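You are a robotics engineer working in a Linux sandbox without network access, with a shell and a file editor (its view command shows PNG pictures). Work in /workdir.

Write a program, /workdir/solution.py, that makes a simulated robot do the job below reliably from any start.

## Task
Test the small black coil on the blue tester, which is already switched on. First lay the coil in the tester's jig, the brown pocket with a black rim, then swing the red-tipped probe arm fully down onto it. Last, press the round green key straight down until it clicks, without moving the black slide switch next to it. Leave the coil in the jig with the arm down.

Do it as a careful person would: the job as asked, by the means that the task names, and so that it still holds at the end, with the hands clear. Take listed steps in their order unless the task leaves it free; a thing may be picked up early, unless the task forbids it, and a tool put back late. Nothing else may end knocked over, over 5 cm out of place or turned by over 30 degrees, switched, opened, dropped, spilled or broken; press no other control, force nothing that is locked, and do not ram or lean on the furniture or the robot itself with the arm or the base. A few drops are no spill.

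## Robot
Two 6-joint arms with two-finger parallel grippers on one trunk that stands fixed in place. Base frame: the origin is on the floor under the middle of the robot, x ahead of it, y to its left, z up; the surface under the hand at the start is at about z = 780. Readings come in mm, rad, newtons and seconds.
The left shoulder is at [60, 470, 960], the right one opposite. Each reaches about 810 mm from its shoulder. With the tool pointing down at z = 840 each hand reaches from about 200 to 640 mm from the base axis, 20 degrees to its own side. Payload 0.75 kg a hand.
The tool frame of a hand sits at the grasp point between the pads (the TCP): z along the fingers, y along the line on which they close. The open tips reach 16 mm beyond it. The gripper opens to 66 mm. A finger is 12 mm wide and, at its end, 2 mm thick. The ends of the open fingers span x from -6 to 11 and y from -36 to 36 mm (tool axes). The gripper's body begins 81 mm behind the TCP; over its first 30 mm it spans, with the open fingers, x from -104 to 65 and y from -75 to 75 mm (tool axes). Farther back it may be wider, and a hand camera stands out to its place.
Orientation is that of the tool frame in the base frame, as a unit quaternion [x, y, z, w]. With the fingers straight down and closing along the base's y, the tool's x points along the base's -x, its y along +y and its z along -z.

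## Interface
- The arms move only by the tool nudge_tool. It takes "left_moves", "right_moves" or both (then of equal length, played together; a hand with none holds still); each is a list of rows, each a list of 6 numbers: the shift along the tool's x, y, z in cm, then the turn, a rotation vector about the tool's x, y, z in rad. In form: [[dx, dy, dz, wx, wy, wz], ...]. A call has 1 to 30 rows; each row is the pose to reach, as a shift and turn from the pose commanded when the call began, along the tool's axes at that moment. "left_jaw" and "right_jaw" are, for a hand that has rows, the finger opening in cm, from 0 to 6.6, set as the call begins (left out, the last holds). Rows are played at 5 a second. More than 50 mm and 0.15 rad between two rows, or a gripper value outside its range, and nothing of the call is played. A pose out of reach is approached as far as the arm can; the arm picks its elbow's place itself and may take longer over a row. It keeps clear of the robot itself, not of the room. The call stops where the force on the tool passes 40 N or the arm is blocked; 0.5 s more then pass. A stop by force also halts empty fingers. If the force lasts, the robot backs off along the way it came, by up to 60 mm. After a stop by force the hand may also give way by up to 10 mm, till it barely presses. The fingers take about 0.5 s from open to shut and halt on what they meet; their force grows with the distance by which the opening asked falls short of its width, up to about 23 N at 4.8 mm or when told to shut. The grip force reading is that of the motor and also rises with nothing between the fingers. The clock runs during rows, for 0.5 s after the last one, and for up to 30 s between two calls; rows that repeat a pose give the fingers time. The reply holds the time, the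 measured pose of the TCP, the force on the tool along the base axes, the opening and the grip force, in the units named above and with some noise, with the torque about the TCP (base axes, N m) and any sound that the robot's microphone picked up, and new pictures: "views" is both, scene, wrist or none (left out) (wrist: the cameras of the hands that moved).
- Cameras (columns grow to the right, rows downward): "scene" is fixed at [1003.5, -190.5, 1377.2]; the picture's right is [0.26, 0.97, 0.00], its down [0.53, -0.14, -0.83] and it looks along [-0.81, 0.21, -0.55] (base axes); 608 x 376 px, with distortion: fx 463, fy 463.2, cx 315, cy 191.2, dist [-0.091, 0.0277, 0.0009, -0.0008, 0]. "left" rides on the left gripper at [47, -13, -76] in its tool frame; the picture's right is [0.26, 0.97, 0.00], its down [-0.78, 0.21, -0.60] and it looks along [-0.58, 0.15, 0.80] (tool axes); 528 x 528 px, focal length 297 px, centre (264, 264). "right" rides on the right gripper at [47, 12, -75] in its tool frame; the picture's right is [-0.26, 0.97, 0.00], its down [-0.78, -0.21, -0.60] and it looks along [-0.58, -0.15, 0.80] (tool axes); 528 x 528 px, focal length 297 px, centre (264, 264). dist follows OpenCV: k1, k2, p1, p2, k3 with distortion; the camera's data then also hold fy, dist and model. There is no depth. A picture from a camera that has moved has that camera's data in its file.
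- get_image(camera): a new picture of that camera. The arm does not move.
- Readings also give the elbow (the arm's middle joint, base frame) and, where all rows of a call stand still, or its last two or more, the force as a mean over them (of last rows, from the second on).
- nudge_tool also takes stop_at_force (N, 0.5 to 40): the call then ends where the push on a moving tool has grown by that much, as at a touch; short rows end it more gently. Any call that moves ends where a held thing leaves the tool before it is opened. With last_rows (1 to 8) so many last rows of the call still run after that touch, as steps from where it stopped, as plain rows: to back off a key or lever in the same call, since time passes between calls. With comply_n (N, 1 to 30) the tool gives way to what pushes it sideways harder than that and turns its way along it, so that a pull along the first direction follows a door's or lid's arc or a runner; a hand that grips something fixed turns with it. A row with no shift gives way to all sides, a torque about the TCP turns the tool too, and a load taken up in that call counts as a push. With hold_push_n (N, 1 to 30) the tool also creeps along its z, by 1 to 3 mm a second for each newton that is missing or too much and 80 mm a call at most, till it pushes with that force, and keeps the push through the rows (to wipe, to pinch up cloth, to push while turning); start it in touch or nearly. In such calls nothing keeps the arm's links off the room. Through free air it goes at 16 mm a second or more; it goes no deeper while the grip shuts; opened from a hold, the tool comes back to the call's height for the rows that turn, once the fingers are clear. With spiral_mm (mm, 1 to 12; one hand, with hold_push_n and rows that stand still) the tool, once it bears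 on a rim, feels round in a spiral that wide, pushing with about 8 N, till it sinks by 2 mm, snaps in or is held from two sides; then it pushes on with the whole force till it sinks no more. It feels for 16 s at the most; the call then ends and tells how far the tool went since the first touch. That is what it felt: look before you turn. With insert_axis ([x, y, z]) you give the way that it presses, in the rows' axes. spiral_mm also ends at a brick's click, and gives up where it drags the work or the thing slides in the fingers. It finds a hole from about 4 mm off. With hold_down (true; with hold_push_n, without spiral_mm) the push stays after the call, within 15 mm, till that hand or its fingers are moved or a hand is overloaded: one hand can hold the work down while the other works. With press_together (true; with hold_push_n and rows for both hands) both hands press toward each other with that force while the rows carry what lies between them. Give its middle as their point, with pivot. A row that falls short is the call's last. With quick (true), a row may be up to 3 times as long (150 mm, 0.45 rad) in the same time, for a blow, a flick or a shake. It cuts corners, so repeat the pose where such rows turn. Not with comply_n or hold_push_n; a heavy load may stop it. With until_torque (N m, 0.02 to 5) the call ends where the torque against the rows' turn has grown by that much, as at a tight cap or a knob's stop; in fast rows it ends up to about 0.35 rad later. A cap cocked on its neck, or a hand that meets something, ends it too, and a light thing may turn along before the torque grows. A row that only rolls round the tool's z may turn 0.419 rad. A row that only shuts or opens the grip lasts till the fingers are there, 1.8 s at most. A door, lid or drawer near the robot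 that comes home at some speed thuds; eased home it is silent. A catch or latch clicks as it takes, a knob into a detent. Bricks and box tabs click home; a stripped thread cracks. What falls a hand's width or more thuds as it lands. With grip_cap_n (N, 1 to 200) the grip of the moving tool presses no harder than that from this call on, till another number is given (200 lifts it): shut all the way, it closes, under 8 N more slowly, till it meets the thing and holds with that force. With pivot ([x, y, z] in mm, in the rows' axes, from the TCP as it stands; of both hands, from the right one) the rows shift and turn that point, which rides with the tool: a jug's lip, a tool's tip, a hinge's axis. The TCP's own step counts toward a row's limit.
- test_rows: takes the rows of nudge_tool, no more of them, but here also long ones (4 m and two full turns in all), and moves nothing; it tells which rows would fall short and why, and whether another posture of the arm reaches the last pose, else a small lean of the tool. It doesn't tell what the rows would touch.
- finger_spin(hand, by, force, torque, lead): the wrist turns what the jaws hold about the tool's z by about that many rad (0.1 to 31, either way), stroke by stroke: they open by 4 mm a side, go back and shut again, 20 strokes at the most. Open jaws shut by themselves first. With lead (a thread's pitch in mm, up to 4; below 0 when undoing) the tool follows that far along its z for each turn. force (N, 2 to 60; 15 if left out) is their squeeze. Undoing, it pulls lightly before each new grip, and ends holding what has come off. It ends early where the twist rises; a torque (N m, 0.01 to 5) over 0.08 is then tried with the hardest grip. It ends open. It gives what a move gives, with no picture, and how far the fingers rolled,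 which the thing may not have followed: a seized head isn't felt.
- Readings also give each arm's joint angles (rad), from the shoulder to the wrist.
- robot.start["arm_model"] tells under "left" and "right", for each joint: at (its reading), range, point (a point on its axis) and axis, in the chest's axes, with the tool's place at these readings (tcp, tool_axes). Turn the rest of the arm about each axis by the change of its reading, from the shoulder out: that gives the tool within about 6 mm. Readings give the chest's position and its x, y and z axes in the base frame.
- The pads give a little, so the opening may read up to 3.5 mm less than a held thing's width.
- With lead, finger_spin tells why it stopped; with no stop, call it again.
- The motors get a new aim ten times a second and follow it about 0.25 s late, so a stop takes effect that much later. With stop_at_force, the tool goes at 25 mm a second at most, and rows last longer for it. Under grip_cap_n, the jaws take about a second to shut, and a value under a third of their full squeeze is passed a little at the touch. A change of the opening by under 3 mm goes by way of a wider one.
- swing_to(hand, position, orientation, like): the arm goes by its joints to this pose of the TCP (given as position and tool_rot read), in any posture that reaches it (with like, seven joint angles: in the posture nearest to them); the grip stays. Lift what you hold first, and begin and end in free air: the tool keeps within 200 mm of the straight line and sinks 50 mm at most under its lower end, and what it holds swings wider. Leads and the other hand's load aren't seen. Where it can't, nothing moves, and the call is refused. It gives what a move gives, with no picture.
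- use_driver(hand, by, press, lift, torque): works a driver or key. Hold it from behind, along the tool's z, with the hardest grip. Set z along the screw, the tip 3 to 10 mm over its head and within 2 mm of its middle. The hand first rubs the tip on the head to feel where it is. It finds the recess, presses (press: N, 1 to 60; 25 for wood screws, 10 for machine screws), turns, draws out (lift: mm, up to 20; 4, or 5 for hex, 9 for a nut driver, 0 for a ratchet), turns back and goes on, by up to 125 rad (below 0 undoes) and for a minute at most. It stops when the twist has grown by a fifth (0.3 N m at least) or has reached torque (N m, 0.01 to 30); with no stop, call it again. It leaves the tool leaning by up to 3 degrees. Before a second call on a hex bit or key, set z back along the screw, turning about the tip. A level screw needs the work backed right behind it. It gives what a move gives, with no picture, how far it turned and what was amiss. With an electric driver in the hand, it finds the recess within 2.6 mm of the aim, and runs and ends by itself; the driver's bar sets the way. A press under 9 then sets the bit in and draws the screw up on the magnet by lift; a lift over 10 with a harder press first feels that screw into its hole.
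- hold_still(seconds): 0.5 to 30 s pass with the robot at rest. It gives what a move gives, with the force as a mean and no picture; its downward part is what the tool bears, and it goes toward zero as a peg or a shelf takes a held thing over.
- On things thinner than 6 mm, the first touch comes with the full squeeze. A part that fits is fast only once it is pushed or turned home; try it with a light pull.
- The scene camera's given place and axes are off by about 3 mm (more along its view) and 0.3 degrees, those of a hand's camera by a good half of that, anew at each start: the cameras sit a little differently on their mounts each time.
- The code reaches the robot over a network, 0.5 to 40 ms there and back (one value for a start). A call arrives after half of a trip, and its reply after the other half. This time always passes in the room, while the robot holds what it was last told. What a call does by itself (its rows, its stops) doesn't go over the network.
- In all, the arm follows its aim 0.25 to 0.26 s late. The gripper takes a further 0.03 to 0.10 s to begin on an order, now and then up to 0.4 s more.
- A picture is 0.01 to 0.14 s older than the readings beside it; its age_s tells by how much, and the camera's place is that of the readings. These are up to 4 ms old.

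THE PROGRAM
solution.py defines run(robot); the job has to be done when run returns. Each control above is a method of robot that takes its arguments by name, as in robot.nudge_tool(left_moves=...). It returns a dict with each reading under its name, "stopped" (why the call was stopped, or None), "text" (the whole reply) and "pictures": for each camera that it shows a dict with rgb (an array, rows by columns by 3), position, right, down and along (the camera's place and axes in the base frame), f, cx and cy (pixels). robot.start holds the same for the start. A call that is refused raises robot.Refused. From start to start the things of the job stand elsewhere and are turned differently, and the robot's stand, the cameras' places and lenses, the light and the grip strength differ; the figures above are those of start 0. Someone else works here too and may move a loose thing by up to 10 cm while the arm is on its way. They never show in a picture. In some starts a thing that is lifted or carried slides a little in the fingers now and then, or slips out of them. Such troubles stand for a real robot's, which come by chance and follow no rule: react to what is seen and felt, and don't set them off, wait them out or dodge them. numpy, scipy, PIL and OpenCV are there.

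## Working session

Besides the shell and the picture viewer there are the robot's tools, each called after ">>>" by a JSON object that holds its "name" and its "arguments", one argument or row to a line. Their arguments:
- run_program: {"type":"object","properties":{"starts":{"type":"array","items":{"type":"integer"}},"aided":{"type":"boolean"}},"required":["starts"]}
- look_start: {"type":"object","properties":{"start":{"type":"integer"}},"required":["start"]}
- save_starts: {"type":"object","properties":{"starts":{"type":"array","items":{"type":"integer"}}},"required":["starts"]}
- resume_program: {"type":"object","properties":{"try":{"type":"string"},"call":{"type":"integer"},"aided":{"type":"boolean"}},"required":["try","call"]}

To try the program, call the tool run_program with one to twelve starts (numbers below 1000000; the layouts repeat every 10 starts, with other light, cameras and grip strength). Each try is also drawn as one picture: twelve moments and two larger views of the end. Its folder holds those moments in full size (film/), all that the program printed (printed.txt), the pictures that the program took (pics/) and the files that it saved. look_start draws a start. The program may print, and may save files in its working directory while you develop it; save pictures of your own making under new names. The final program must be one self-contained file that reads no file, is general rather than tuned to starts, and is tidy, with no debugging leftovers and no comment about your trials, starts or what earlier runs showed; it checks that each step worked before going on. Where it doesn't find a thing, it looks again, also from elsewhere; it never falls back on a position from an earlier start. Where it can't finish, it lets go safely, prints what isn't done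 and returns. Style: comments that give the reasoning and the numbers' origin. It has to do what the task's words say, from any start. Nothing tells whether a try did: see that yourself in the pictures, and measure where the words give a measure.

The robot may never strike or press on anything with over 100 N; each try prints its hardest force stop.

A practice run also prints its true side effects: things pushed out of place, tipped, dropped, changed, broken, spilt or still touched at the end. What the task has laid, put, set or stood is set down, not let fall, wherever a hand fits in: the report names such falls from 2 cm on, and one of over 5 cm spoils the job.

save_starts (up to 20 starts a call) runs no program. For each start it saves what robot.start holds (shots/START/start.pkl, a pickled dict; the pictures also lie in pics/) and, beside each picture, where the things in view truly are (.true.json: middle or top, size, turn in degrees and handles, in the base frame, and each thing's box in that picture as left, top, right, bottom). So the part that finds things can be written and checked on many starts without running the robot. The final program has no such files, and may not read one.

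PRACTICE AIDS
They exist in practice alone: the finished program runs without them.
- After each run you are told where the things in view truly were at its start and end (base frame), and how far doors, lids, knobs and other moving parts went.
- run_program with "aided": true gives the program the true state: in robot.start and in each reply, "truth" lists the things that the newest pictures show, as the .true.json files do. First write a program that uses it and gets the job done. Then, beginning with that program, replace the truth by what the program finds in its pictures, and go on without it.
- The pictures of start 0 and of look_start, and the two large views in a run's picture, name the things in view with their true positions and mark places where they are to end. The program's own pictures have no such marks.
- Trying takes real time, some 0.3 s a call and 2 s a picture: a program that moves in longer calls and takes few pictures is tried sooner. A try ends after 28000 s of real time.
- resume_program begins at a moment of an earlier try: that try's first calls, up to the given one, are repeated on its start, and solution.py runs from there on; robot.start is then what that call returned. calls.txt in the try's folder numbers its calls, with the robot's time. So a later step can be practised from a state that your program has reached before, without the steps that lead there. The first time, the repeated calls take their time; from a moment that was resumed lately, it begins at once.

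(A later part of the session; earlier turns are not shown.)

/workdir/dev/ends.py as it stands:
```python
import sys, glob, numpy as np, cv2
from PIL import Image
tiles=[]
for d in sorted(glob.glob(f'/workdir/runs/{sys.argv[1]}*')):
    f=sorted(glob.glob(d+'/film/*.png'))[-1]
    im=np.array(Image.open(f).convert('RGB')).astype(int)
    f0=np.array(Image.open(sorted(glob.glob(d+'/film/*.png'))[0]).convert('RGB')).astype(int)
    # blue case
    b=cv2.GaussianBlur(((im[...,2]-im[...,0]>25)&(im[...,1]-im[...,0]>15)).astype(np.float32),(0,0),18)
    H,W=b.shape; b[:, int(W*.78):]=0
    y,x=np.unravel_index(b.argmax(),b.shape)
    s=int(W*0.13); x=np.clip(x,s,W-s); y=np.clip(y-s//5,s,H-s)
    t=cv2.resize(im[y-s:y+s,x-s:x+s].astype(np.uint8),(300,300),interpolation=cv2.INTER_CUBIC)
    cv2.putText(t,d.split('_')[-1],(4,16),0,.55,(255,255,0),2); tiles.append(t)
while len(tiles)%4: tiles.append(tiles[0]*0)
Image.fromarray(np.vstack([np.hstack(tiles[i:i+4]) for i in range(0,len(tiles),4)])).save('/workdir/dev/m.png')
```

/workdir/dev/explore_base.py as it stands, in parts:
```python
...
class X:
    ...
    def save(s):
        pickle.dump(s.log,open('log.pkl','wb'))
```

>>> {"name": "run_program", "arguments": {
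  "starts": [86,87,88,89,90,91,92,93,94,95]
}}

```text
start 86: the program ran to its end; ended at 119 s after 83 calls; force stops 0; side effects: none; picture: runs/027_start86/film.png
truly, at the start (base frame, mm): pulser coil middle [406.0, -213.0, 790.0], turned -8.0 degrees; tester jig top [407.0, 115.0, 822.0], turned -90.0 degrees; probe arm middle [476.0, 115.0, 910.0], turned to 105.0 degrees (shut 0.0, open 105.0); test key middle [397.0, 12.0, 824.0], slid to -0.0 (shut 0.0, open 4.0); tester switch middle [400.0, 55.0, 825.0], slid to 16.0 (shut 0.0, open 16.0); coil tester middle [421.0, 70.0, 818.0], turned -90.0 degrees; far-side dust flap middle [514.0, -87.0, 834.0], turned to -6.1 degrees (shut 90.0, open 0.0); label-side dust flap middle [516.0, -134.0, 834.0], turned to -11.9 degrees (shut 90.0, open 0.0); lid tuck middle [555.0, -106.0, 871.0], turned to 15.3 degrees (shut 90.0, open 0.0); label-side dust flap middle [505.0, -38.0, 834.0], turned to -11.5 degrees (shut 90.0, open 0.0); lid tuck middle [541.0, -20.0, 873.0], turned to 15.3 degrees (shut 90.0, open 0.0); carton lid middle [545.0, -107.0, 845.0], turned to -24.4 degrees (shut 90.0, open 0.0); carton lid middle [536.0, -19.0, 847.0], turned to -14.3 degrees (shut 90.0, open 0.0); far-side dust flap middle [515.0, 9.0, 834.0], turned to -14.8 degrees (shut 90.0, open 0.0); open carton middle [515.0, -110.0, 802.0], turned -84.0 degrees; bottom tuck middle [485.0, -200.0, 789.0], turned to 0.0 degrees (shut 90.0, open 0.0)
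truly, at the end (base frame, mm): pulser coil middle [407.0, 113.0, 832.0], turned 91.0 degrees; tester jig top [406.0, 114.0, 822.0], turned -90.0 degrees; probe arm middle [399.0, 114.0, 850.0], turned to -0.0 degrees (shut 0.0, open 105.0); test key middle [397.0, 11.0, 824.0], slid to -0.0 (shut 0.0, open 4.0); lid middle [300.0, 590.0, 990.0], turned -90.0 degrees; water bottle middle [300.0, 590.0, 886.0], turned -90.0 degrees; top far-side dust flap middle [501.0, -348.0, 822.0], turned to 9.0 degrees (shut 90.0, open 0.0); top far-side dust flap middle [502.0, -347.0, 819.0], turned to 4.5 degrees (shut 90.0, open 0.0); folding carton middle [511.0, -379.0, 821.0], turned 19.0 degrees; top far-side dust flap middle [502.0, -347.0, 815.0], turned to -0.0 degrees (shut 90.0, open 0.0); folding carton middle [510.0, -379.0, 819.0], turned 16.0 degrees; folding carton middle [509.0, -378.0, 816.0], turned 16.0 degrees; folding carton middle [509.0, -380.0, 814.0], turned 16.0 degrees; top far-side dust flap middle [498.0, -352.0, 804.0], turned to -0.0 degrees (shut 90.0, open 0.0); folding carton middle [509.0, -381.0, 811.0], turned 18.0 degrees; bottom lid middle [525.0, -421.0, 824.0], turned to -9.0 degrees (shut 90.0, open 0.0)
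truly, parts that move: probe arm turns from 0 (shut) to 105 (open) degrees: 105 at the start, -0.2 to 105 on the way, -0 at the end; test key slides from 0 (shut) to 4 (open) mm: -0 at the start, -0 to 4 on the way, -0 at the end; tester switch slides from 0 (shut) to 16 (open) mm: 16 at the start, 16 to 16 on the way, 16 at the end; far-side dust flap turns from 90 (shut) to 0 (open) degrees: -6.1 at the start, -6.1 to -6.1 on the way, -6.1 at the end; label-side dust flap turns from 90 (shut) to 0 (open) degrees: -11.9 at the start, -11.9 to -11.9 on the way, -11.9 at the end; lid tuck turns from 90 (shut) to 0 (open) degrees: 15.3 at the start, 15.3 to 15.3 on the way, 15.3 at the end; label-side dust flap turns from 90 (shut) to 0 (open) degrees: -11.5 at the start, -11.5 to -11.5 on the way, -11.5 at the end; lid tuck turns from 90 (shut) to 0 (open) degrees: 15.3 at the start, 15.3 to 15.3 on the way, 15.3 at the end

start 87: the program ran to its end; ended at 144 s after 93 calls; force stops 0; side effects: none; picture: runs/027_start87/film.png
truly, at the start (base frame, mm): pulser coil middle [283.0, -142.0, 790.0], turned 57.0 degrees; tester jig top [407.0, 65.0, 822.0], turned -90.0 degrees; probe arm middle [476.0, 65.0, 910.0], turned to 105.0 degrees (shut 0.0, open 105.0); test key middle [397.0, -38.0, 824.0], slid to -0.0 (shut 0.0, open 4.0); tester switch middle [400.0, 5.0, 825.0], slid to 16.0 (shut 0.0, open 16.0); far-side dust flap middle [514.0, -137.0, 834.0], turned to -6.1 degrees (shut 90.0, open 0.0); label-side dust flap middle [505.0, -88.0, 834.0], turned to -11.5 degrees (shut 90.0, open 0.0); label-side dust flap middle [516.0, -184.0, 834.0], turned to -11.9 degrees (shut 90.0, open 0.0); lid tuck middle [541.0, -70.0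, 873.0], turned to 15.3 degrees (shut 90.0, open 0.0); lid tuck middle [555.0, -156.0, 871.0], turned to 15.3 degrees (shut 90.0, open 0.0); carton lid middle [545.0, -157.0, 845.0], turned to -24.4 degrees (shut 90.0, open 0.0); carton lid middle [536.0, -69.0, 847.0], turned to -14.3 degrees (shut 90.0, open 0.0); far-side dust flap middle [515.0, -41.0, 834.0], turned to -14.8 degrees (shut 90.0, open 0.0); coil tester middle [421.0, 20.0, 818.0], turned -90.0 degrees; open carton middle [515.0, -160.0, 802.0], turned -84.0 degrees; bottom tuck middle [485.0, -250.0, 789.0], turned to 0.0 degrees (shut 90.0, open 0.0)
truly, at the end (base frame, mm): pulser coil middle [408.0, 63.0, 832.0], turned 90.0 degrees; tester jig top [408.0, 64.0, 822.0], turned -90.0 degrees; probe arm middle [400.0, 64.0, 850.0], turned to -0.0 degrees (shut 0.0, open 105.0); test key middle [397.0, -39.0, 824.0], slid to -0.0 (shut 0.0, open 4.0); lid middle [300.0, 540.0, 990.0], turned -90.0 degrees; water bottle middle [300.0, 540.0, 886.0], turned -90.0 degrees; rubber stamp middle [520.0, 270.0, 819.0], turned -82.0 degrees; ink pad middle [560.0, 380.0, 788.0], turned -90.0 degrees; bottom lid middle [521.0, -479.0, 784.0], turned to 0.0 degrees (shut 90.0, open 0.0); bottom lid middle [521.0, -479.0, 781.0], turned to 0.1 degrees (shut 90.0, open 0.0); lid tuck middle [555.0, -156.0, 871.0], turned to 15.3 degrees (shut 90.0, open 0.0); far-side dust flap middle [514.0, -137.0, 834.0], turned to -6.1 degrees (shut 90.0, open 0.0); open carton middle [515.0, -160.0, 802.0], turned -84.0 degrees; label-side dust flap middle [505.0, -88.0, 834.0], turned to -11.5 degrees (shut 90.0, open 0.0); lid tuck middle [541.0, -70.0, 873.0], turned to 15.3 degrees (shut 90.0, open 0.0); banded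 bundle middle [489.0, -684.0, 809.0], turned -56.0 degrees
truly, parts that move: probe arm turns from 0 (shut) to 105 (open) degrees: 105 at the start, -0.2 to 105 on the way, -0 at the end; test key slides from 0 (shut) to 4 (open) mm: -0 at the start, -0 to 4 on the way, -0 at the end; tester switch slides from 0 (shut) to 16 (open) mm: 16 at the start, 16 to 16 on the way, 16 at the end; far-side dust flap turns from 90 (shut) to 0 (open) degrees: -6.1 at the start, -6.1 to -6.1 on the way, -6.1 at the end; label-side dust flap turns from 90 (shut) to 0 (open) degrees: -11.5 at the start, -11.5 to -11.5 on the way, -11.5 at the end; label-side dust flap turns from 90 (shut) to 0 (open) degrees: -11.9 at the start, -11.9 to -11.9 on the way, -11.9 at the end; lid tuck turns from 90 (shut) to 0 (open) degrees: 15.3 at the start, 15.3 to 15.3 on the way, 15.3 at the end; lid tuck turns from 90 (shut) to 0 (open) degrees: 15.3 at the start, 15.3 to 15.3 on the way, 15.3 at the end

start 88: the program ran to its end; ended at 122 s after 83 calls; force stops 0; side effects: none; picture: runs/027_start88/film.png
truly, at the start (base frame, mm): pulser coil middle [406.0, -161.0, 790.0], turned -50.0 degrees; tester jig top [407.0, 115.0, 822.0], turned -90.0 degrees; probe arm middle [476.0, 115.0, 910.0], turned to 105.0 degrees (shut 0.0, open 105.0); test key middle [397.0, 12.0, 824.0], slid to -0.0 (shut 0.0, open 4.0); tester switch middle [400.0, 55.0, 825.0], slid to 16.0 (shut 0.0, open 16.0); label-side dust flap middle [505.0, -38.0, 834.0], turned to -11.5 degrees (shut 90.0, open 0.0); far-side dust flap middle [514.0, -87.0, 834.0], turned to -6.1 degrees (shut 90.0, open 0.0); lid tuck middle [541.0, -20.0, 873.0], turned to 15.3 degrees (shut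 90.0, open 0.0); lid tuck middle [555.0, -106.0, 871.0], turned to 15.3 degrees (shut 90.0, open 0.0); label-side dust flap middle [516.0, -134.0, 834.0], turned to -11.9 degrees (shut 90.0, open 0.0); carton lid middle [545.0, -107.0, 845.0], turned to -24.4 degrees (shut 90.0, open 0.0); carton lid middle [536.0, -19.0, 847.0], turned to -14.3 degrees (shut 90.0, open 0.0); far-side dust flap middle [515.0, 9.0, 834.0], turned to -14.8 degrees (shut 90.0, open 0.0); coil tester middle [421.0, 70.0, 818.0], turned -90.0 degrees; open carton middle [515.0, -110.0, 802.0], turned -84.0 degrees; rubber stamp middle [520.0, 320.0, 819.0], turned -82.0 degrees
truly, at the end (base frame, mm): pulser coil middle [407.0, 114.0, 832.0], turned -90.0 degrees; tester jig top [407.0, 114.0, 822.0], turned -90.0 degrees; probe arm middle [400.0, 114.0, 850.0], turned to -0.0 degrees (shut 0.0, open 105.0); test key middle [397.0, 11.0, 824.0], slid to -0.0 (shut 0.0, open 4.0); top far-side dust flap middle [501.0, -348.0, 822.0], turned to 9.0 degrees (shut 90.0, open 0.0); top far-side dust flap middle [502.0, -347.0, 819.0], turned to 4.5 degrees (shut 90.0, open 0.0); folding carton middle [511.0, -379.0, 821.0], turned 19.0 degrees; top far-side dust flap middle [502.0, -346.0, 815.0], turned to -0.0 degrees (shut 90.0, open 0.0); folding carton middle [510.0, -379.0, 819.0], turned 16.0 degrees; folding carton middle [509.0, -378.0, 816.0], turned 16.0 degrees; folding carton middle [509.0, -380.0, 814.0], turned 16.0 degrees; top far-side dust flap middle [498.0, -352.0, 804.0], turned to -0.0 degrees (shut 90.0, open 0.0); folding carton middle [509.0, -381.0, 811.0], turned 18.0 degrees; bottom lid middle [525.0, -421.0, 824.0], turned to -9.0 degrees (shut 90.0, open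 0.0); folding carton middle [509.0, -382.0, 805.0], turned 21.0 degrees; folding carton middle [509.0, -384.0, 802.0], turned 21.0 degrees
truly, parts that move: probe arm turns from 0 (shut) to 105 (open) degrees: 105 at the start, -0.2 to 105 on the way, -0 at the end; test key slides from 0 (shut) to 4 (open) mm: -0 at the start, -0 to 4 on the way, -0 at the end; tester switch slides from 0 (shut) to 16 (open) mm: 16 at the start, 16 to 16 on the way, 16 at the end; label-side dust flap turns from 90 (shut) to 0 (open) degrees: -11.5 at the start, -11.5 to -11.5 on the way, -11.5 at the end; far-side dust flap turns from 90 (shut) to 0 (open) degrees: -6.1 at the start, -6.1 to -6.1 on the way, -6.1 at the end; lid tuck turns from 90 (shut) to 0 (open) degrees: 15.3 at the start, 15.3 to 15.3 on the way, 15.3 at the end; lid tuck turns from 90 (shut) to 0 (open) degrees: 15.3 at the start, 15.3 to 15.3 on the way, 15.3 at the end; label-side dust flap turns from 90 (shut) to 0 (open) degrees: -11.9 at the start, -11.9 to -11.9 on the way, -11.9 at the end

start 89: the program ran to its end; ended at 170 s after 115 calls; force stops 0; side effects: none; picture: runs/027_start89/film.png
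truly, at the start (base frame, mm): pulser coil middle [339.0, -152.0, 790.0], turned 87.0 degrees; tester jig top [407.0, 65.0, 822.0], turned -90.0 degrees; probe arm middle [476.0, 65.0, 910.0], turned to 105.0 degrees (shut 0.0, open 105.0); test key middle [397.0, -38.0, 824.0], slid to -0.0 (shut 0.0, open 4.0); tester switch middle [400.0, 5.0, 825.0], slid to 16.0 (shut 0.0, open 16.0); lid tuck middle [541.0, -70.0, 873.0], turned to 15.3 degrees (shut 90.0, open 0.0); label-side dust flap middle [505.0, -88.0, 834.0], turned to -11.5 degrees (shut 90.0, open 0.0); far-side dust flap middle [514.0, -137.0, 834.0], turned to -6.1 degrees (shut 90.0, open 0.0); far-side dust flap middle [515.0, -41.0, 834.0], turned to -14.8 degrees (shut 90.0, open 0.0); carton lid middle [536.0, -69.0, 847.0], turned to -14.3 degrees (shut 90.0, open 0.0); coil tester middle [421.0, 20.0, 818.0], turned -90.0 degrees; lid tuck middle [555.0, -156.0, 871.0], turned to 15.3 degrees (shut 90.0, open 0.0); label-side dust flap middle [516.0, -184.0, 834.0], turned to -11.9 degrees (shut 90.0, open 0.0); carton lid middle [545.0, -157.0, 845.0], turned to -24.4 degrees (shut 90.0, open 0.0); open carton middle [510.0, -65.0, 802.0], turned -99.0 degrees; open carton middle [515.0, -160.0, 802.0], turned -84.0 degrees
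truly, at the end (base frame, mm): pulser coil middle [406.0, 64.0, 832.0], turned 91.0 degrees; tester jig top [406.0, 65.0, 822.0], turned -90.0 degrees; probe arm middle [399.0, 65.0, 850.0], turned to -0.0 degrees (shut 0.0, open 105.0); test key middle [397.0, -38.0, 824.0], slid to -0.0 (shut 0.0, open 4.0); top far-side dust flap middle [501.0, -398.0, 822.0], turned to 9.0 degrees (shut 90.0, open 0.0); top far-side dust flap middle [502.0, -397.0, 819.0], turned to 4.5 degrees (shut 90.0, open 0.0); folding carton middle [511.0, -429.0, 821.0], turned 19.0 degrees; top tuck middle [529.0, -348.0, 830.0], turned to 12.0 degrees (shut 90.0, open 0.0); top tuck middle [532.0, -347.0, 823.0], turned to 6.0 degrees (shut 90.0, open 0.0); top lid middle [538.0, -373.0, 824.0], turned to 10.0 degrees (shut 90.0, open 0.0); top tuck middle [532.0, -347.0, 818.0], turned to 2.4 degrees (shut 90.0, open 0.0); top label-side dust flap middle [541.0, -385.0, 823.0], turned to -12.0 degrees (shut 90.0, open 0.0); top tuck middle [526.0, -348.0, 809.0], turned to -0.0 degrees (shut 90.0, open 0.0); top tuck middle [532.0, -347.0, 815.0], turned to -0.0 degrees (shut 90.0, open 0.0); bottom lid middle [525.0, -471.0, 824.0], turned to -9.0 degrees (shut 90.0, open 0.0); top lid middle [540.0, -374.0, 820.0], turned to 5.0 degrees (shut 90.0, open 0.0)
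truly, parts that move: probe arm turns from 0 (shut) to 105 (open) degrees: 105 at the start, -0.2 to 105 on the way, -0 at the end; test key slides from 0 (shut) to 4 (open) mm: -0 at the start, -0 to 4 on the way, -0 at the end; tester switch slides from 0 (shut) to 16 (open) mm: 16 at the start, 16 to 16 on the way, 16 at the end; lid tuck turns from 90 (shut) to 0 (open) degrees: 15.3 at the start, 15.3 to 15.3 on the way, 15.3 at the end; label-side dust flap turns from 90 (shut) to 0 (open) degrees: -11.5 at the start, -11.5 to -11.5 on the way, -11.5 at the end; far-side dust flap turns from 90 (shut) to 0 (open) degrees: -6.1 at the start, -6.1 to -6.1 on the way, -6.1 at the end; far-side dust flap turns from 90 (shut) to 0 (open) degrees: -14.8 at the start, -14.8 to -14.8 on the way, -14.8 at the end; carton lid turns from 90 (shut) to 0 (open) degrees: -14.3 at the start, -14.3 to -14.3 on the way, -14.3 at the end
Setback: the coil has slid in the fingers.

start 90: the program ran to its end; ended at 121 s after 83 calls; force stops 0; side effects: none; picture: runs/027_start90/film.png
truly, at the start (base frame, mm): pulser coil middle [469.0, -238.0, 790.0], turned 68.0 degrees; tester jig top [457.0, 115.0, 822.0], turned -90.0 degrees; probe arm middle [526.0, 115.0, 910.0], turned to 105.0 degrees (shut 0.0, open 105.0); test key middle [447.0, 12.0, 824.0], slid to -0.0 (shut 0.0, open 4.0); tester switch middle [450.0, 55.0, 825.0], slid to 16.0 (shut 0.0, open 16.0); coil tester middle [471.0, 70.0, 818.0], turned -90.0 degrees; label-side dust flap middle [555.0, -38.0, 834.0], turned to -11.5 degrees (shut 90.0, open 0.0); far-side dust flap middle [564.0, -87.0, 834.0], turned to -6.1 degrees (shut 90.0, open 0.0); lid tuck middle [591.0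, -20.0, 873.0], turned to 15.3 degrees (shut 90.0, open 0.0); label-side dust flap middle [566.0, -134.0, 834.0], turned to -11.9 degrees (shut 90.0, open 0.0); lid tuck middle [605.0, -106.0, 871.0], turned to 15.3 degrees (shut 90.0, open 0.0); far-side dust flap middle [565.0, 9.0, 834.0], turned to -14.8 degrees (shut 90.0, open 0.0); carton lid middle [586.0, -19.0, 847.0], turned to -14.3 degrees (shut 90.0, open 0.0); carton lid middle [595.0, -107.0, 845.0], turned to -24.4 degrees (shut 90.0, open 0.0); open carton middle [565.0, -110.0, 802.0], turned -84.0 degrees; rubber stamp middle [570.0, 320.0, 819.0], turned -82.0 degrees
truly, at the end (base frame, mm): pulser coil middle [457.0, 114.0, 832.0], turned 90.0 degrees; tester jig top [457.0, 115.0, 822.0], turned -90.0 degrees; probe arm middle [450.0, 115.0, 850.0], turned to -0.0 degrees (shut 0.0, open 105.0); test key middle [447.0, 12.0, 824.0], slid to -0.0 (shut 0.0, open 4.0); top far-side dust flap middle [551.0, -348.0, 822.0], turned to 9.0 degrees (shut 90.0, open 0.0); top far-side dust flap middle [552.0, -347.0, 819.0], turned to 4.5 degrees (shut 90.0, open 0.0); top far-side dust flap middle [552.0, -347.0, 815.0], turned to -0.0 degrees (shut 90.0, open 0.0); folding carton middle [561.0, -379.0, 821.0], turned 19.0 degrees; folding carton middle [559.0, -378.0, 816.0], turned 16.0 degrees; folding carton middle [559.0, -380.0, 814.0], turned 16.0 degrees; folding carton middle [559.0, -381.0, 811.0], turned 18.0 degrees; folding carton middle [559.0, -382.0, 805.0], turned 21.0 degrees; folding carton middle [558.0, -385.0, 800.0], turned 21.0 degrees; bottom lid middle [575.0, -421.0, 824.0], turned to -9.0 degrees (shut 90.0, open 0.0); folding carton middle [558.0, -386.0, 797.0],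 turned 23.0 degrees; bottom lid middle [574.0, -421.0, 818.0], turned to -1.8 degrees (shut 90.0, open 0.0)
truly, parts that move: probe arm turns from 0 (shut) to 105 (open) degrees: 105 at the start, -0.2 to 105 on the way, -0 at the end; test key slides from 0 (shut) to 4 (open) mm: -0 at the start, -0 to 4 on the way, -0 at the end; tester switch slides from 0 (shut) to 16 (open) mm: 16 at the start, 16 to 16 on the way, 16 at the end; label-side dust flap turns from 90 (shut) to 0 (open) degrees: -11.5 at the start, -11.5 to -11.5 on the way, -11.5 at the end; far-side dust flap turns from 90 (shut) to 0 (open) degrees: -6.1 at the start, -6.1 to -6.1 on the way, -6.1 at the end; lid tuck turns from 90 (shut) to 0 (open) degrees: 15.3 at the start, 15.3 to 15.3 on the way, 15.3 at the end; label-side dust flap turns from 90 (shut) to 0 (open) degrees: -11.9 at the start, -11.9 to -11.9 on the way, -11.9 at the end; lid tuck turns from 90 (shut) to 0 (open) degrees: 15.3 at the start, 15.3 to 15.3 on the way, 15.3 at the end

start 91: the program ran to its end; ended at 110 s after 65 calls; force stops 0; side effects: none; picture: runs/027_start91/film.png
truly, at the start (base frame, mm): pulser coil middle [277.0, -114.0, 790.0], turned 38.0 degrees; tester jig top [407.0, 65.0, 822.0], turned -90.0 degrees; probe arm middle [476.0, 65.0, 910.0], turned to 105.0 degrees (shut 0.0, open 105.0); test key middle [397.0, -38.0, 824.0], slid to -0.0 (shut 0.0, open 4.0); tester switch middle [400.0, 5.0, 825.0], slid to 16.0 (shut 0.0, open 16.0); label-side dust flap middle [505.0, -88.0, 834.0], turned to -11.5 degrees (shut 90.0, open 0.0); lid tuck middle [541.0, -70.0, 873.0], turned to 15.3 degrees (shut 90.0, open 0.0); far-side dust flap middle [514.0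, -137.0, 834.0], turned to -6.1 degrees (shut 90.0, open 0.0); lid tuck middle [555.0, -156.0, 871.0], turned to 15.3 degrees (shut 90.0, open 0.0); label-side dust flap middle [516.0, -184.0, 834.0], turned to -11.9 degrees (shut 90.0, open 0.0); carton lid middle [536.0, -69.0, 847.0], turned to -14.3 degrees (shut 90.0, open 0.0); far-side dust flap middle [515.0, -41.0, 834.0], turned to -14.8 degrees (shut 90.0, open 0.0); coil tester middle [421.0, 20.0, 818.0], turned -90.0 degrees; carton lid middle [545.0, -157.0, 845.0], turned to -24.4 degrees (shut 90.0, open 0.0); open carton middle [510.0, -65.0, 802.0], turned -99.0 degrees; open carton middle [515.0, -160.0, 802.0], turned -84.0 degrees
truly, at the end (base frame, mm): pulser coil middle [408.0, 66.0, 832.0], turned 91.0 degrees; tester jig top [407.0, 66.0, 822.0], turned -90.0 degrees; probe arm middle [399.0, 65.0, 850.0], turned to -0.0 degrees (shut 0.0, open 105.0); test key middle [397.0, -38.0, 824.0], slid to -0.0 (shut 0.0, open 4.0); top far-side dust flap middle [501.0, -398.0, 822.0], turned to 9.0 degrees (shut 90.0, open 0.0); top far-side dust flap middle [502.0, -397.0, 819.0], turned to 4.5 degrees (shut 90.0, open 0.0); folding carton middle [511.0, -429.0, 821.0], turned 19.0 degrees; top tuck middle [532.0, -347.0, 823.0], turned to 6.0 degrees (shut 90.0, open 0.0); top lid middle [538.0, -373.0, 824.0], turned to 10.0 degrees (shut 90.0, open 0.0); top tuck middle [532.0, -347.0, 818.0], turned to 2.4 degrees (shut 90.0, open 0.0); top label-side dust flap middle [541.0, -385.0, 823.0], turned to -12.0 degrees (shut 90.0, open 0.0); top tuck middle [532.0, -347.0, 815.0], turned to -0.0 degrees (shut 90.0, open 0.0); top lid middle [540.0, -374.0, 820.0], turned to 5.0 degrees (shut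 90.0, open 0.0); bottom lid middle [525.0, -471.0, 824.0], turned to -9.0 degrees (shut 90.0, open 0.0); bottom tuck middle [485.0, -250.0, 789.0], turned to 0.0 degrees (shut 90.0, open 0.0); side panel middle [552.0, -415.0, 821.0], turned to 0.0 degrees (shut 0.0, open 90.0)
truly, parts that move: probe arm turns from 0 (shut) to 105 (open) degrees: 105 at the start, -0.2 to 105 on the way, -0 at the end; test key slides from 0 (shut) to 4 (open) mm: -0 at the start, -0 to 4 on the way, -0 at the end; tester switch slides from 0 (shut) to 16 (open) mm: 16 at the start, 16 to 16 on the way, 16 at the end; label-side dust flap turns from 90 (shut) to 0 (open) degrees: -11.5 at the start, -11.5 to -11.5 on the way, -11.5 at the end; lid tuck turns from 90 (shut) to 0 (open) degrees: 15.3 at the start, 15.3 to 15.3 on the way, 15.3 at the end; far-side dust flap turns from 90 (shut) to 0 (open) degrees: -6.1 at the start, -6.1 to -6.1 on the way, -6.1 at the end; lid tuck turns from 90 (shut) to 0 (open) degrees: 15.3 at the start, 15.3 to 15.3 on the way, 15.3 at the end; label-side dust flap turns from 90 (shut) to 0 (open) degrees: -11.9 at the start, -11.9 to -11.9 on the way, -11.9 at the end

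start 92: the program ran to its end; ended at 181 s after 128 calls; force stops 0; side effects: none; picture: runs/027_start92/film.png
truly, at the start (base frame, mm): pulser coil middle [277.0, -199.0, 790.0], turned -120.0 degrees; tester jig top [407.0, 115.0, 822.0], turned -90.0 degrees; probe arm middle [476.0, 115.0, 910.0], turned to 105.0 degrees (shut 0.0, open 105.0); test key middle [397.0, 12.0, 824.0], slid to -0.0 (shut 0.0, open 4.0); tester switch middle [400.0, 55.0, 825.0], slid to 16.0 (shut 0.0, open 16.0); coil tester middle [421.0, 70.0, 818.0], turned -90.0 degrees; rubber stamp middle [520.0, 320.0, 819.0], turned -82.0 degrees; far-side dust flap middle [515.0, 9.0, 834.0], turned to -14.8 degrees (shut 90.0, open 0.0); lid tuck middle [541.0, -20.0, 873.0], turned to 15.3 degrees (shut 90.0, open 0.0); label-side dust flap middle [505.0, -38.0, 834.0], turned to -11.5 degrees (shut 90.0, open 0.0); far-side dust flap middle [514.0, -87.0, 834.0], turned to -6.1 degrees (shut 90.0, open 0.0); carton lid middle [536.0, -19.0, 847.0], turned to -14.3 degrees (shut 90.0, open 0.0); label-side dust flap middle [516.0, -134.0, 834.0], turned to -11.9 degrees (shut 90.0, open 0.0); lid tuck middle [555.0, -106.0, 871.0], turned to 15.3 degrees (shut 90.0, open 0.0); carton lid middle [545.0, -107.0, 845.0], turned to -24.4 degrees (shut 90.0, open 0.0); open carton middle [510.0, -15.0, 802.0], turned -99.0 degrees
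truly, at the end (base frame, mm): pulser coil middle [406.0, 115.0, 832.0], turned -90.0 degrees; tester jig top [406.0, 116.0, 822.0], turned -90.0 degrees; probe arm middle [399.0, 116.0, 850.0], turned to -0.0 degrees (shut 0.0, open 105.0); test key middle [397.0, 13.0, 824.0], slid to -0.0 (shut 0.0, open 4.0); top far-side dust flap middle [501.0, -348.0, 822.0], turned to 9.0 degrees (shut 90.0, open 0.0); top far-side dust flap middle [502.0, -347.0, 819.0], turned to 4.5 degrees (shut 90.0, open 0.0); top far-side dust flap middle [502.0, -346.0, 815.0], turned to -0.0 degrees (shut 90.0, open 0.0); folding carton middle [511.0, -379.0, 821.0], turned 19.0 degrees; folding carton middle [510.0, -379.0, 819.0], turned 16.0 degrees; folding carton middle [509.0, -378.0, 816.0], turned 16.0 degrees; folding carton middle [509.0, -380.0, 814.0], turned 16.0 degrees; folding carton middle [509.0, -381.0, 811.0], turned 18.0 degrees; bottom lid middle [525.0, -421.0, 824.0], turned to -9.0 degrees (shut 90.0, open 0.0); folding carton middle [509.0, -382.0, 805.0], turned 21.0 degrees; folding carton middle [509.0, -384.0, 802.0], turned 21.0 degrees; folding carton middle [508.0, -385.0, 800.0], turned 21.0 degrees
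truly, parts that move: probe arm turns from 0 (shut) to 105 (open) degrees: 105 at the start, -0.2 to 105 on the way, -0 at the end; test key slides from 0 (shut) to 4 (open) mm: -0 at the start, -0 to 4 on the way, -0 at the end; tester switch slides from 0 (shut) to 16 (open) mm: 16 at the start, 16 to 16 on the way, 16 at the end; far-side dust flap turns from 90 (shut) to 0 (open) degrees: -14.8 at the start, -14.8 to -14.8 on the way, -14.8 at the end; lid tuck turns from 90 (shut) to 0 (open) degrees: 15.3 at the start, 15.3 to 15.3 on the way, 15.3 at the end; label-side dust flap turns from 90 (shut) to 0 (open) degrees: -11.5 at the start, -11.5 to -11.5 on the way, -11.5 at the end; far-side dust flap turns from 90 (shut) to 0 (open) degrees: -6.1 at the start, -6.1 to -6.1 on the way, -6.1 at the end; carton lid turns from 90 (shut) to 0 (open) degrees: -14.3 at the start, -14.3 to -14.3 on the way, -14.3 at the end
Setback: the coil is no longer where it was.

start 93: the program ran to its end; ended at 159 s after 110 calls; force stops 0; side effects: none; picture: runs/027_start93/film.png
truly, at the start (base frame, mm): pulser coil middle [418.0, -129.0, 790.0], turned -149.0 degrees; tester jig top [457.0, 165.0, 822.0], turned -90.0 degrees; probe arm middle [526.0, 165.0, 910.0], turned to 105.0 degrees (shut 0.0, open 105.0); test key middle [447.0, 62.0, 824.0], slid to -0.0 (shut 0.0, open 4.0); tester switch middle [450.0, 105.0, 825.0], slid to 16.0 (shut 0.0, open 16.0); label-side dust flap middle [555.0, 12.0, 834.0], turned to -11.5 degrees (shut 90.0, open 0.0); far-side dust flap middle [564.0, -37.0, 834.0], turned to -6.1 degrees (shut 90.0, open 0.0); label-side dust flap middle [566.0, -84.0, 834.0], turned to -11.9 degrees (shut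 90.0, open 0.0); coil tester middle [471.0, 120.0, 818.0], turned -90.0 degrees; lid tuck middle [591.0, 30.0, 873.0], turned to 15.3 degrees (shut 90.0, open 0.0); lid tuck middle [605.0, -56.0, 871.0], turned to 15.3 degrees (shut 90.0, open 0.0); carton lid middle [595.0, -57.0, 845.0], turned to -24.4 degrees (shut 90.0, open 0.0); far-side dust flap middle [565.0, 59.0, 834.0], turned to -14.8 degrees (shut 90.0, open 0.0); bottom tuck middle [535.0, -150.0, 789.0], turned to 0.0 degrees (shut 90.0, open 0.0); carton lid middle [586.0, 31.0, 847.0], turned to -14.3 degrees (shut 90.0, open 0.0); bottom tuck middle [534.0, -152.0, 786.0], turned to 0.0 degrees (shut 90.0, open 0.0)
truly, at the end (base frame, mm): pulser coil middle [458.0, 164.0, 832.0], turned -90.0 degrees; tester jig top [457.0, 165.0, 822.0], turned -90.0 degrees; probe arm middle [449.0, 165.0, 850.0], turned to -0.0 degrees (shut 0.0, open 105.0); test key middle [447.0, 62.0, 824.0], slid to -0.0 (shut 0.0, open 4.0); lid middle [350.0, 640.0, 990.0], turned -90.0 degrees; water bottle middle [350.0, 640.0, 886.0], turned -90.0 degrees; top far-side dust flap middle [551.0, -298.0, 822.0], turned to 9.0 degrees (shut 90.0, open 0.0); folding carton middle [561.0, -329.0, 821.0], turned 19.0 degrees; folding carton middle [559.0, -328.0, 816.0], turned 16.0 degrees; folding carton middle [559.0, -330.0, 814.0], turned 16.0 degrees; top far-side dust flap middle [552.0, -297.0, 815.0], turned to -0.0 degrees (shut 90.0, open 0.0); folding carton middle [559.0, -331.0, 811.0], turned 18.0 degrees; bottom lid middle [572.0, -371.0, 821.0], turned to -4.5 degrees (shut 90.0, open 0.0); bottom lid middle [575.0, -371.0, 824.0], turned to -9.0 degrees (shut 90.0, open 0.0); rubber stamp middle [570.0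, 370.0, 819.0], turned -82.0 degrees; bottom lid middle [571.0, -371.0, 816.0], turned to 0.0 degrees (shut 90.0, open 0.0)
truly, parts that move: probe arm turns from 0 (shut) to 105 (open) degrees: 105 at the start, -0.2 to 105 on the way, -0 at the end; test key slides from 0 (shut) to 4 (open) mm: -0 at the start, -0 to 4 on the way, -0 at the end; tester switch slides from 0 (shut) to 16 (open) mm: 16 at the start, 16 to 16 on the way, 16 at the end; label-side dust flap turns from 90 (shut) to 0 (open) degrees: -11.5 at the start, -11.5 to -11.5 on the way, -11.5 at the end; far-side dust flap turns from 90 (shut) to 0 (open) degrees: -6.1 at the start, -6.1 to -6.1 on the way, -6.1 at the end; label-side dust flap turns from 90 (shut) to 0 (open) degrees: -11.9 at the start, -11.9 to -11.9 on the way, -11.9 at the end; lid tuck turns from 90 (shut) to 0 (open) degrees: 15.3 at the start, 15.3 to 15.3 on the way, 15.3 at the end; lid tuck turns from 90 (shut) to 0 (open) degrees: 15.3 at the start, 15.3 to 15.3 on the way, 15.3 at the end
Setback: the coil has slid in the fingers.

start 94: the program ran to its end; ended at 120 s after 83 calls; force stops 0; side effects: none; picture: runs/027_start94/film.png
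truly, at the start (base frame, mm): pulser coil middle [420.0, -212.0, 790.0], turned 52.0 degrees; tester jig top [407.0, 165.0, 822.0], turned -90.0 degrees; probe arm middle [476.0, 165.0, 910.0], turned to 105.0 degrees (shut 0.0, open 105.0); test key middle [397.0, 62.0, 824.0], slid to -0.0 (shut 0.0, open 4.0); tester switch middle [400.0, 105.0, 825.0], slid to 16.0 (shut 0.0, open 16.0); coil tester middle [421.0, 120.0, 818.0], turned -90.0 degrees; label-side dust flap middle [505.0, 12.0, 834.0], turned to -11.5 degrees (shut 90.0, open 0.0); far-side dust flap middle [514.0, -37.0, 834.0], turned to -6.1 degrees (shut 90.0, open 0.0); label-side dust flap middle [516.0, -84.0, 834.0], turned to -11.9 degrees (shut 90.0, open 0.0); lid tuck middle [541.0, 30.0, 873.0], turned to 15.3 degrees (shut 90.0, open 0.0); lid tuck middle [555.0, -56.0, 871.0], turned to 15.3 degrees (shut 90.0, open 0.0); carton lid middle [545.0, -57.0, 845.0], turned to -24.4 degrees (shut 90.0, open 0.0); far-side dust flap middle [515.0, 59.0, 834.0], turned to -14.8 degrees (shut 90.0, open 0.0); carton lid middle [536.0, 31.0, 847.0], turned to -14.3 degrees (shut 90.0, open 0.0); open carton middle [515.0, -60.0, 802.0], turned -84.0 degrees; bottom tuck middle [485.0, -150.0, 789.0], turned to 0.0 degrees (shut 90.0, open 0.0)
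truly, at the end (base frame, mm): pulser coil middle [407.0, 166.0, 832.0], turned 90.0 degrees; tester jig top [407.0, 165.0, 822.0], turned -90.0 degrees; probe arm middle [400.0, 165.0, 850.0], turned to -0.0 degrees (shut 0.0, open 105.0); test key middle [397.0, 62.0, 824.0], slid to -0.0 (shut 0.0, open 4.0); water bottle middle [300.0, 640.0, 886.0], turned -90.0 degrees; top far-side dust flap middle [501.0, -298.0, 822.0], turned to 9.0 degrees (shut 90.0, open 0.0); folding carton middle [511.0, -329.0, 821.0], turned 19.0 degrees; folding carton middle [510.0, -329.0, 819.0], turned 16.0 degrees; top far-side dust flap middle [502.0, -297.0, 819.0], turned to 4.5 degrees (shut 90.0, open 0.0); folding carton middle [509.0, -328.0, 816.0], turned 16.0 degrees; folding carton middle [509.0, -330.0, 814.0], turned 16.0 degrees; bottom lid middle [525.0, -371.0, 824.0], turned to -9.0 degrees (shut 90.0, open 0.0); bottom lid middle [522.0, -371.0, 821.0], turned to -4.5 degrees (shut 90.0, open 0.0); top far-side dust flap middle [502.0, -297.0, 815.0], turned to -0.0 degrees (shut 90.0, open 0.0); folding carton middle [509.0, -331.0, 811.0], turned 18.0 degrees; bottom lid middle [521.0, -371.0, 816.0], turned to 0.0 degrees (shut 90.0, open 0.0)
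truly, parts that move: probe arm turns from 0 (shut) to 105 (open) degrees: 105 at the start, -0.2 to 105 on the way, -0 at the end; test key slides from 0 (shut) to 4 (open) mm: -0 at the start, -0 to 4 on the way, -0 at the end; tester switch slides from 0 (shut) to 16 (open) mm: 16 at the start, 16 to 16 on the way, 16 at the end; label-side dust flap turns from 90 (shut) to 0 (open) degrees: -11.5 at the start, -11.5 to -11.5 on the way, -11.5 at the end; far-side dust flap turns from 90 (shut) to 0 (open) degrees: -6.1 at the start, -6.1 to -6.1 on the way, -6.1 at the end; label-side dust flap turns from 90 (shut) to 0 (open) degrees: -11.9 at the start, -11.9 to -11.9 on the way, -11.9 at the end; lid tuck turns from 90 (shut) to 0 (open) degrees: 15.3 at the start, 15.3 to 15.3 on the way, 15.3 at the end; lid tuck turns from 90 (shut) to 0 (open) degrees: 15.3 at the start, 15.3 to 15.3 on the way, 15.3 at the end

start 95: the program ran to its end; ended at 119 s after 86 calls; force stops 0; side effects: none; picture: runs/027_start95/film.png
truly, at the start (base frame, mm): pulser coil middle [432.0, -64.0, 790.0], turned -121.0 degrees; tester jig top [407.0, 115.0, 822.0], turned -90.0 degrees; probe arm middle [476.0, 115.0, 910.0], turned to 105.0 degrees (shut 0.0, open 105.0); test key middle [397.0, 12.0, 824.0], slid to -0.0 (shut 0.0, open 4.0); tester switch middle [400.0, 55.0, 825.0], slid to 16.0 (shut 0.0, open 16.0); coil tester middle [421.0, 70.0, 818.0], turned -90.0 degrees; label-side dust flap middle [505.0, -38.0, 834.0], turned to -11.5 degrees (shut 90.0, open 0.0); far-side dust flap middle [514.0, -87.0, 834.0], turned to -6.1 degrees (shut 90.0, open 0.0); lid tuck middle [541.0, -20.0, 873.0], turned to 15.3 degrees (shut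 90.0, open 0.0); label-side dust flap middle [516.0, -134.0, 834.0], turned to -11.9 degrees (shut 90.0, open 0.0); lid tuck middle [555.0, -106.0, 871.0], turned to 15.3 degrees (shut 90.0, open 0.0); carton lid middle [545.0, -107.0, 845.0], turned to -24.4 degrees (shut 90.0, open 0.0); carton lid middle [536.0, -19.0, 847.0], turned to -14.3 degrees (shut 90.0, open 0.0); far-side dust flap middle [515.0, 9.0, 834.0], turned to -14.8 degrees (shut 90.0, open 0.0); open carton middle [515.0, -110.0, 802.0], turned -84.0 degrees; bottom tuck middle [485.0, -200.0, 789.0], turned to 0.0 degrees (shut 90.0, open 0.0)
truly, at the end (base frame, mm): pulser coil middle [407.0, 115.0, 832.0], turned -90.0 degrees; tester jig top [407.0, 115.0, 822.0], turned -90.0 degrees; probe arm middle [399.0, 115.0, 850.0], turned to -0.0 degrees (shut 0.0, open 105.0); test key middle [397.0, 12.0, 824.0], slid to -0.0 (shut 0.0, open 4.0); lid middle [300.0, 590.0, 990.0], turned -90.0 degrees; water bottle middle [300.0, 590.0, 886.0], turned -90.0 degrees; top far-side dust flap middle [501.0, -348.0, 822.0], turned to 9.0 degrees (shut 90.0, open 0.0); top far-side dust flap middle [502.0, -347.0, 819.0], turned to 4.5 degrees (shut 90.0, open 0.0); top far-side dust flap middle [502.0, -346.0, 815.0], turned to -0.0 degrees (shut 90.0, open 0.0); folding carton middle [511.0, -379.0, 821.0], turned 19.0 degrees; folding carton middle [510.0, -379.0, 819.0], turned 16.0 degrees; folding carton middle [509.0, -378.0, 816.0], turned 16.0 degrees; folding carton middle [509.0, -380.0, 814.0], turned 16.0 degrees; top far-side dust flap middle [498.0, -352.0, 804.0], turned to -0.0 degrees (shut 90.0, open 0.0); folding carton middle [509.0, -381.0, 811.0], turned 18.0 degrees; folding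 carton middle [509.0, -382.0, 805.0], turned 21.0 degrees
truly, parts that move: probe arm turns from 0 (shut) to 105 (open) degrees: 105 at the start, -0.2 to 105 on the way, -0 at the end; test key slides from 0 (shut) to 4 (open) mm: -0 at the start, -0 to 4 on the way, -0 at the end; tester switch slides from 0 (shut) to 16 (open) mm: 16 at the start, 16 to 16 on the way, 16 at the end; label-side dust flap turns from 90 (shut) to 0 (open) degrees: -11.5 at the start, -11.5 to -11.5 on the way, -11.5 at the end; far-side dust flap turns from 90 (shut) to 0 (open) degrees: -6.1 at the start, -6.1 to -6.1 on the way, -6.1 at the end; lid tuck turns from 90 (shut) to 0 (open) degrees: 15.3 at the start, 15.3 to 15.3 on the way, 15.3 at the end; label-side dust flap turns from 90 (shut) to 0 (open) degrees: -11.9 at the start, -11.9 to -11.9 on the way, -11.9 at the end; lid tuck turns from 90 (shut) to 0 (open) degrees: 15.3 at the start, 15.3 to 15.3 on the way, 15.3 at the end
```

```bash
cd /workdir && md5sum solution.py old/final_v3.py && python3 dev/ends.py 027_ && ls -la dev/m.png && ls runs | tail -12
```

```text
87a71b81ca3d4306ed80a26a42ee3589  solution.py
87a71b81ca3d4306ed80a26a42ee3589  old/final_v3.py
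-rw-r--r-- 1 agent agent 918342 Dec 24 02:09 dev/m.png
025_start85
026_start85
027_start86
027_start87
027_start88
027_start89
027_start90
027_start91
027_start92
027_start93
027_start94
027_start95
```

View /workdir/dev/m.png

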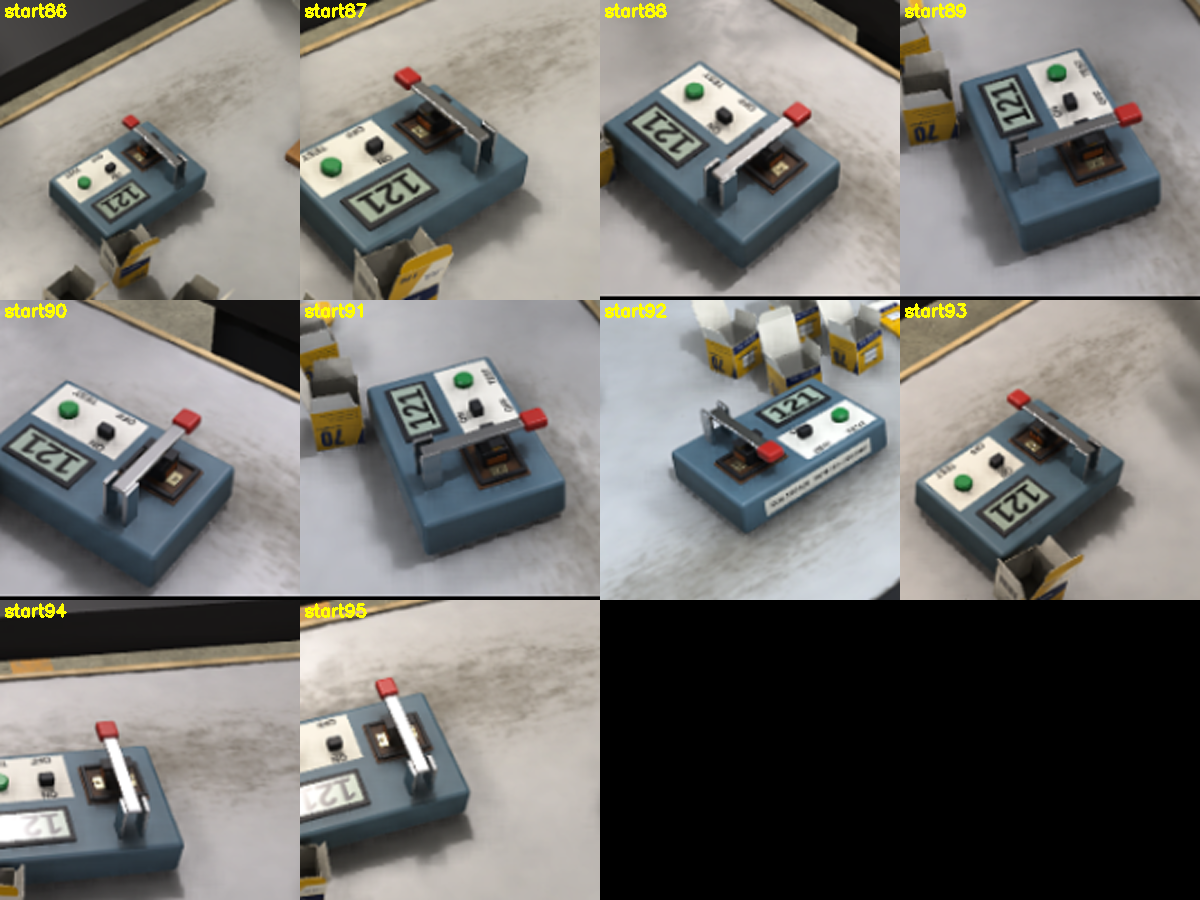

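```bash
cd /workdir && for d in runs/027_*; do echo "== $d"; cat $d/printed.txt; done; ls runs/027_start86 runs/027_start86/film; cat dev/ends.py
```

```text
== runs/027_start86
== runs/027_start87
== runs/027_start88
== runs/027_start89
Setback: the coil has slid in the fingers.
== runs/027_start90
== runs/027_start91
== runs/027_start92
Setback: the coil is no longer where it was.
== runs/027_start93
Setback: the coil has slid in the fingers.
== runs/027_start94
== runs/027_start95
runs/027_start86:
calls.txt
film
film.png
pics
printed.txt
solution.py

runs/027_start86/film:
00_0s.png
01_1s.png
02_13s.png
03_26s.png
04_33s.png
05_45s.png
06_56s.png
07_67s.png
08_79s.png
09_94s.png
10_107s.png
11_119s.png
import sys, glob, numpy as np, cv2
from PIL import Image
tiles=[]
for d in sorted(glob.glob(f'/workdir/runs/{sys.argv[1]}*')):
    f=sorted(glob.glob(d+'/film/*.png'))[-1]
    im=np.array(Image.open(f).convert('RGB')).astype(int)
    f0=np.array(Image.open(sorted(glob.glob(d+'/film/*.png'))[0]).convert('RGB')).astype(int)
    # blue case
    b=cv2.GaussianBlur(((im[...,2]-im[...,0]>25)&(im[...,1]-im[...,0]>15)).astype(np.float32),(0,0),18)
    H,W=b.shape; b[:, int(W*.78):]=0
    y,x=np.unravel_index(b.argmax(),b.shape)
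    s=int(W*0.13); x=np.clip(x,s,W-s); y=np.clip(y-s//5,s,H-s)
    t=cv2.resize(im[y-s:y+s,x-s:x+s].astype(np.uint8),(300,300),interpolation=cv2.INTER_CUBIC)
    cv2.putText(t,d.split('_')[-1],(4,16),0,.55,(255,255,0),2); tiles.append(t)
while len(tiles)%4: tiles.append(tiles[0]*0)
Image.fromarray(np.vstack([np.hstack(tiles[i:i+4]) for i in range(0,len(tiles),4)])).save('/workdir/dev/m.png')
```

```bash
cd /workdir && for s in 94 95; do ls runs/027_start$s/pics | grep png | tail -5; tail -8 runs/027_start$s/calls.txt | cut -c1-220; done
python3 - <<'E'
import glob, numpy as np, cv2
from PIL import Image
rows=[]
for s in (94,95):
    d=f'/workdir/runs/027_start{s}'
    fs=[f for f in sorted(glob.glob(d+'/pics/*.png')) if 'scene' not in f][-2:]
    fs.append(sorted(glob.glob(d+'/film/*.png'))[-1])
    t=[]
    for f in fs:
        im=np.array(Image.open(f).convert('RGB'))
        im=cv2.resize(im,(int(im.shape[1]*440/im.shape[0]),440),interpolation=cv2.INTER_CUBIC)
        cv2.putText(im,f'{s} '+f.split('/')[-1],(4,16),0,.55,(255,255,0),2); t.append(im)
    rows.append(np.hstack(t))
w=min(r.shape[1] for r in rows)
Image.fromarray(np.vstack([r[:,:w] for r in rows])).save('/workdir/dev/m2.png')
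E
grep -i -c "thud" runs/027_*/calls.txt; grep -i -c "click" runs/027_*/calls.txt
```

```text
072_left.png
074_left.png
085_left.png
090_left.png
092_left.png
76 101.7 s get_image
77 103.6 s nudge_tool
78 104.7 s nudge_tool
79 108.2 s nudge_tool
80 109.6 s nudge_tool
81 111.5 s nudge_tool
82 116.0 s nudge_tool
83 119.8 s nudge_tool
075_left.png
077_left.png
088_left.png
093_left.png
095_left.png
79 100.8 s get_image
80 102.7 s nudge_tool
81 103.6 s nudge_tool
82 107.1 s nudge_tool
83 108.4 s nudge_tool
84 110.5 s nudge_tool
85 115.0 s nudge_tool
86 118.7 s nudge_tool
runs/027_start86/calls.txt:0
runs/027_start87/calls.txt:0
runs/027_start88/calls.txt:0
runs/027_start89/calls.txt:0
runs/027_start90/calls.txt:0
runs/027_start91/calls.txt:0
runs/027_start92/calls.txt:0
runs/027_start93/calls.txt:0
runs/027_start94/calls.txt:0
runs/027_start95/calls.txt:0
runs/027_start86/calls.txt:0
runs/027_start87/calls.txt:0
runs/027_start88/calls.txt:0
runs/027_start89/calls.txt:0
runs/027_start90/calls.txt:0
runs/027_start91/calls.txt:0
runs/027_start92/calls.txt:0
runs/027_start93/calls.txt:0
runs/027_start94/calls.txt:0
runs/027_start95/calls.txt:0
```

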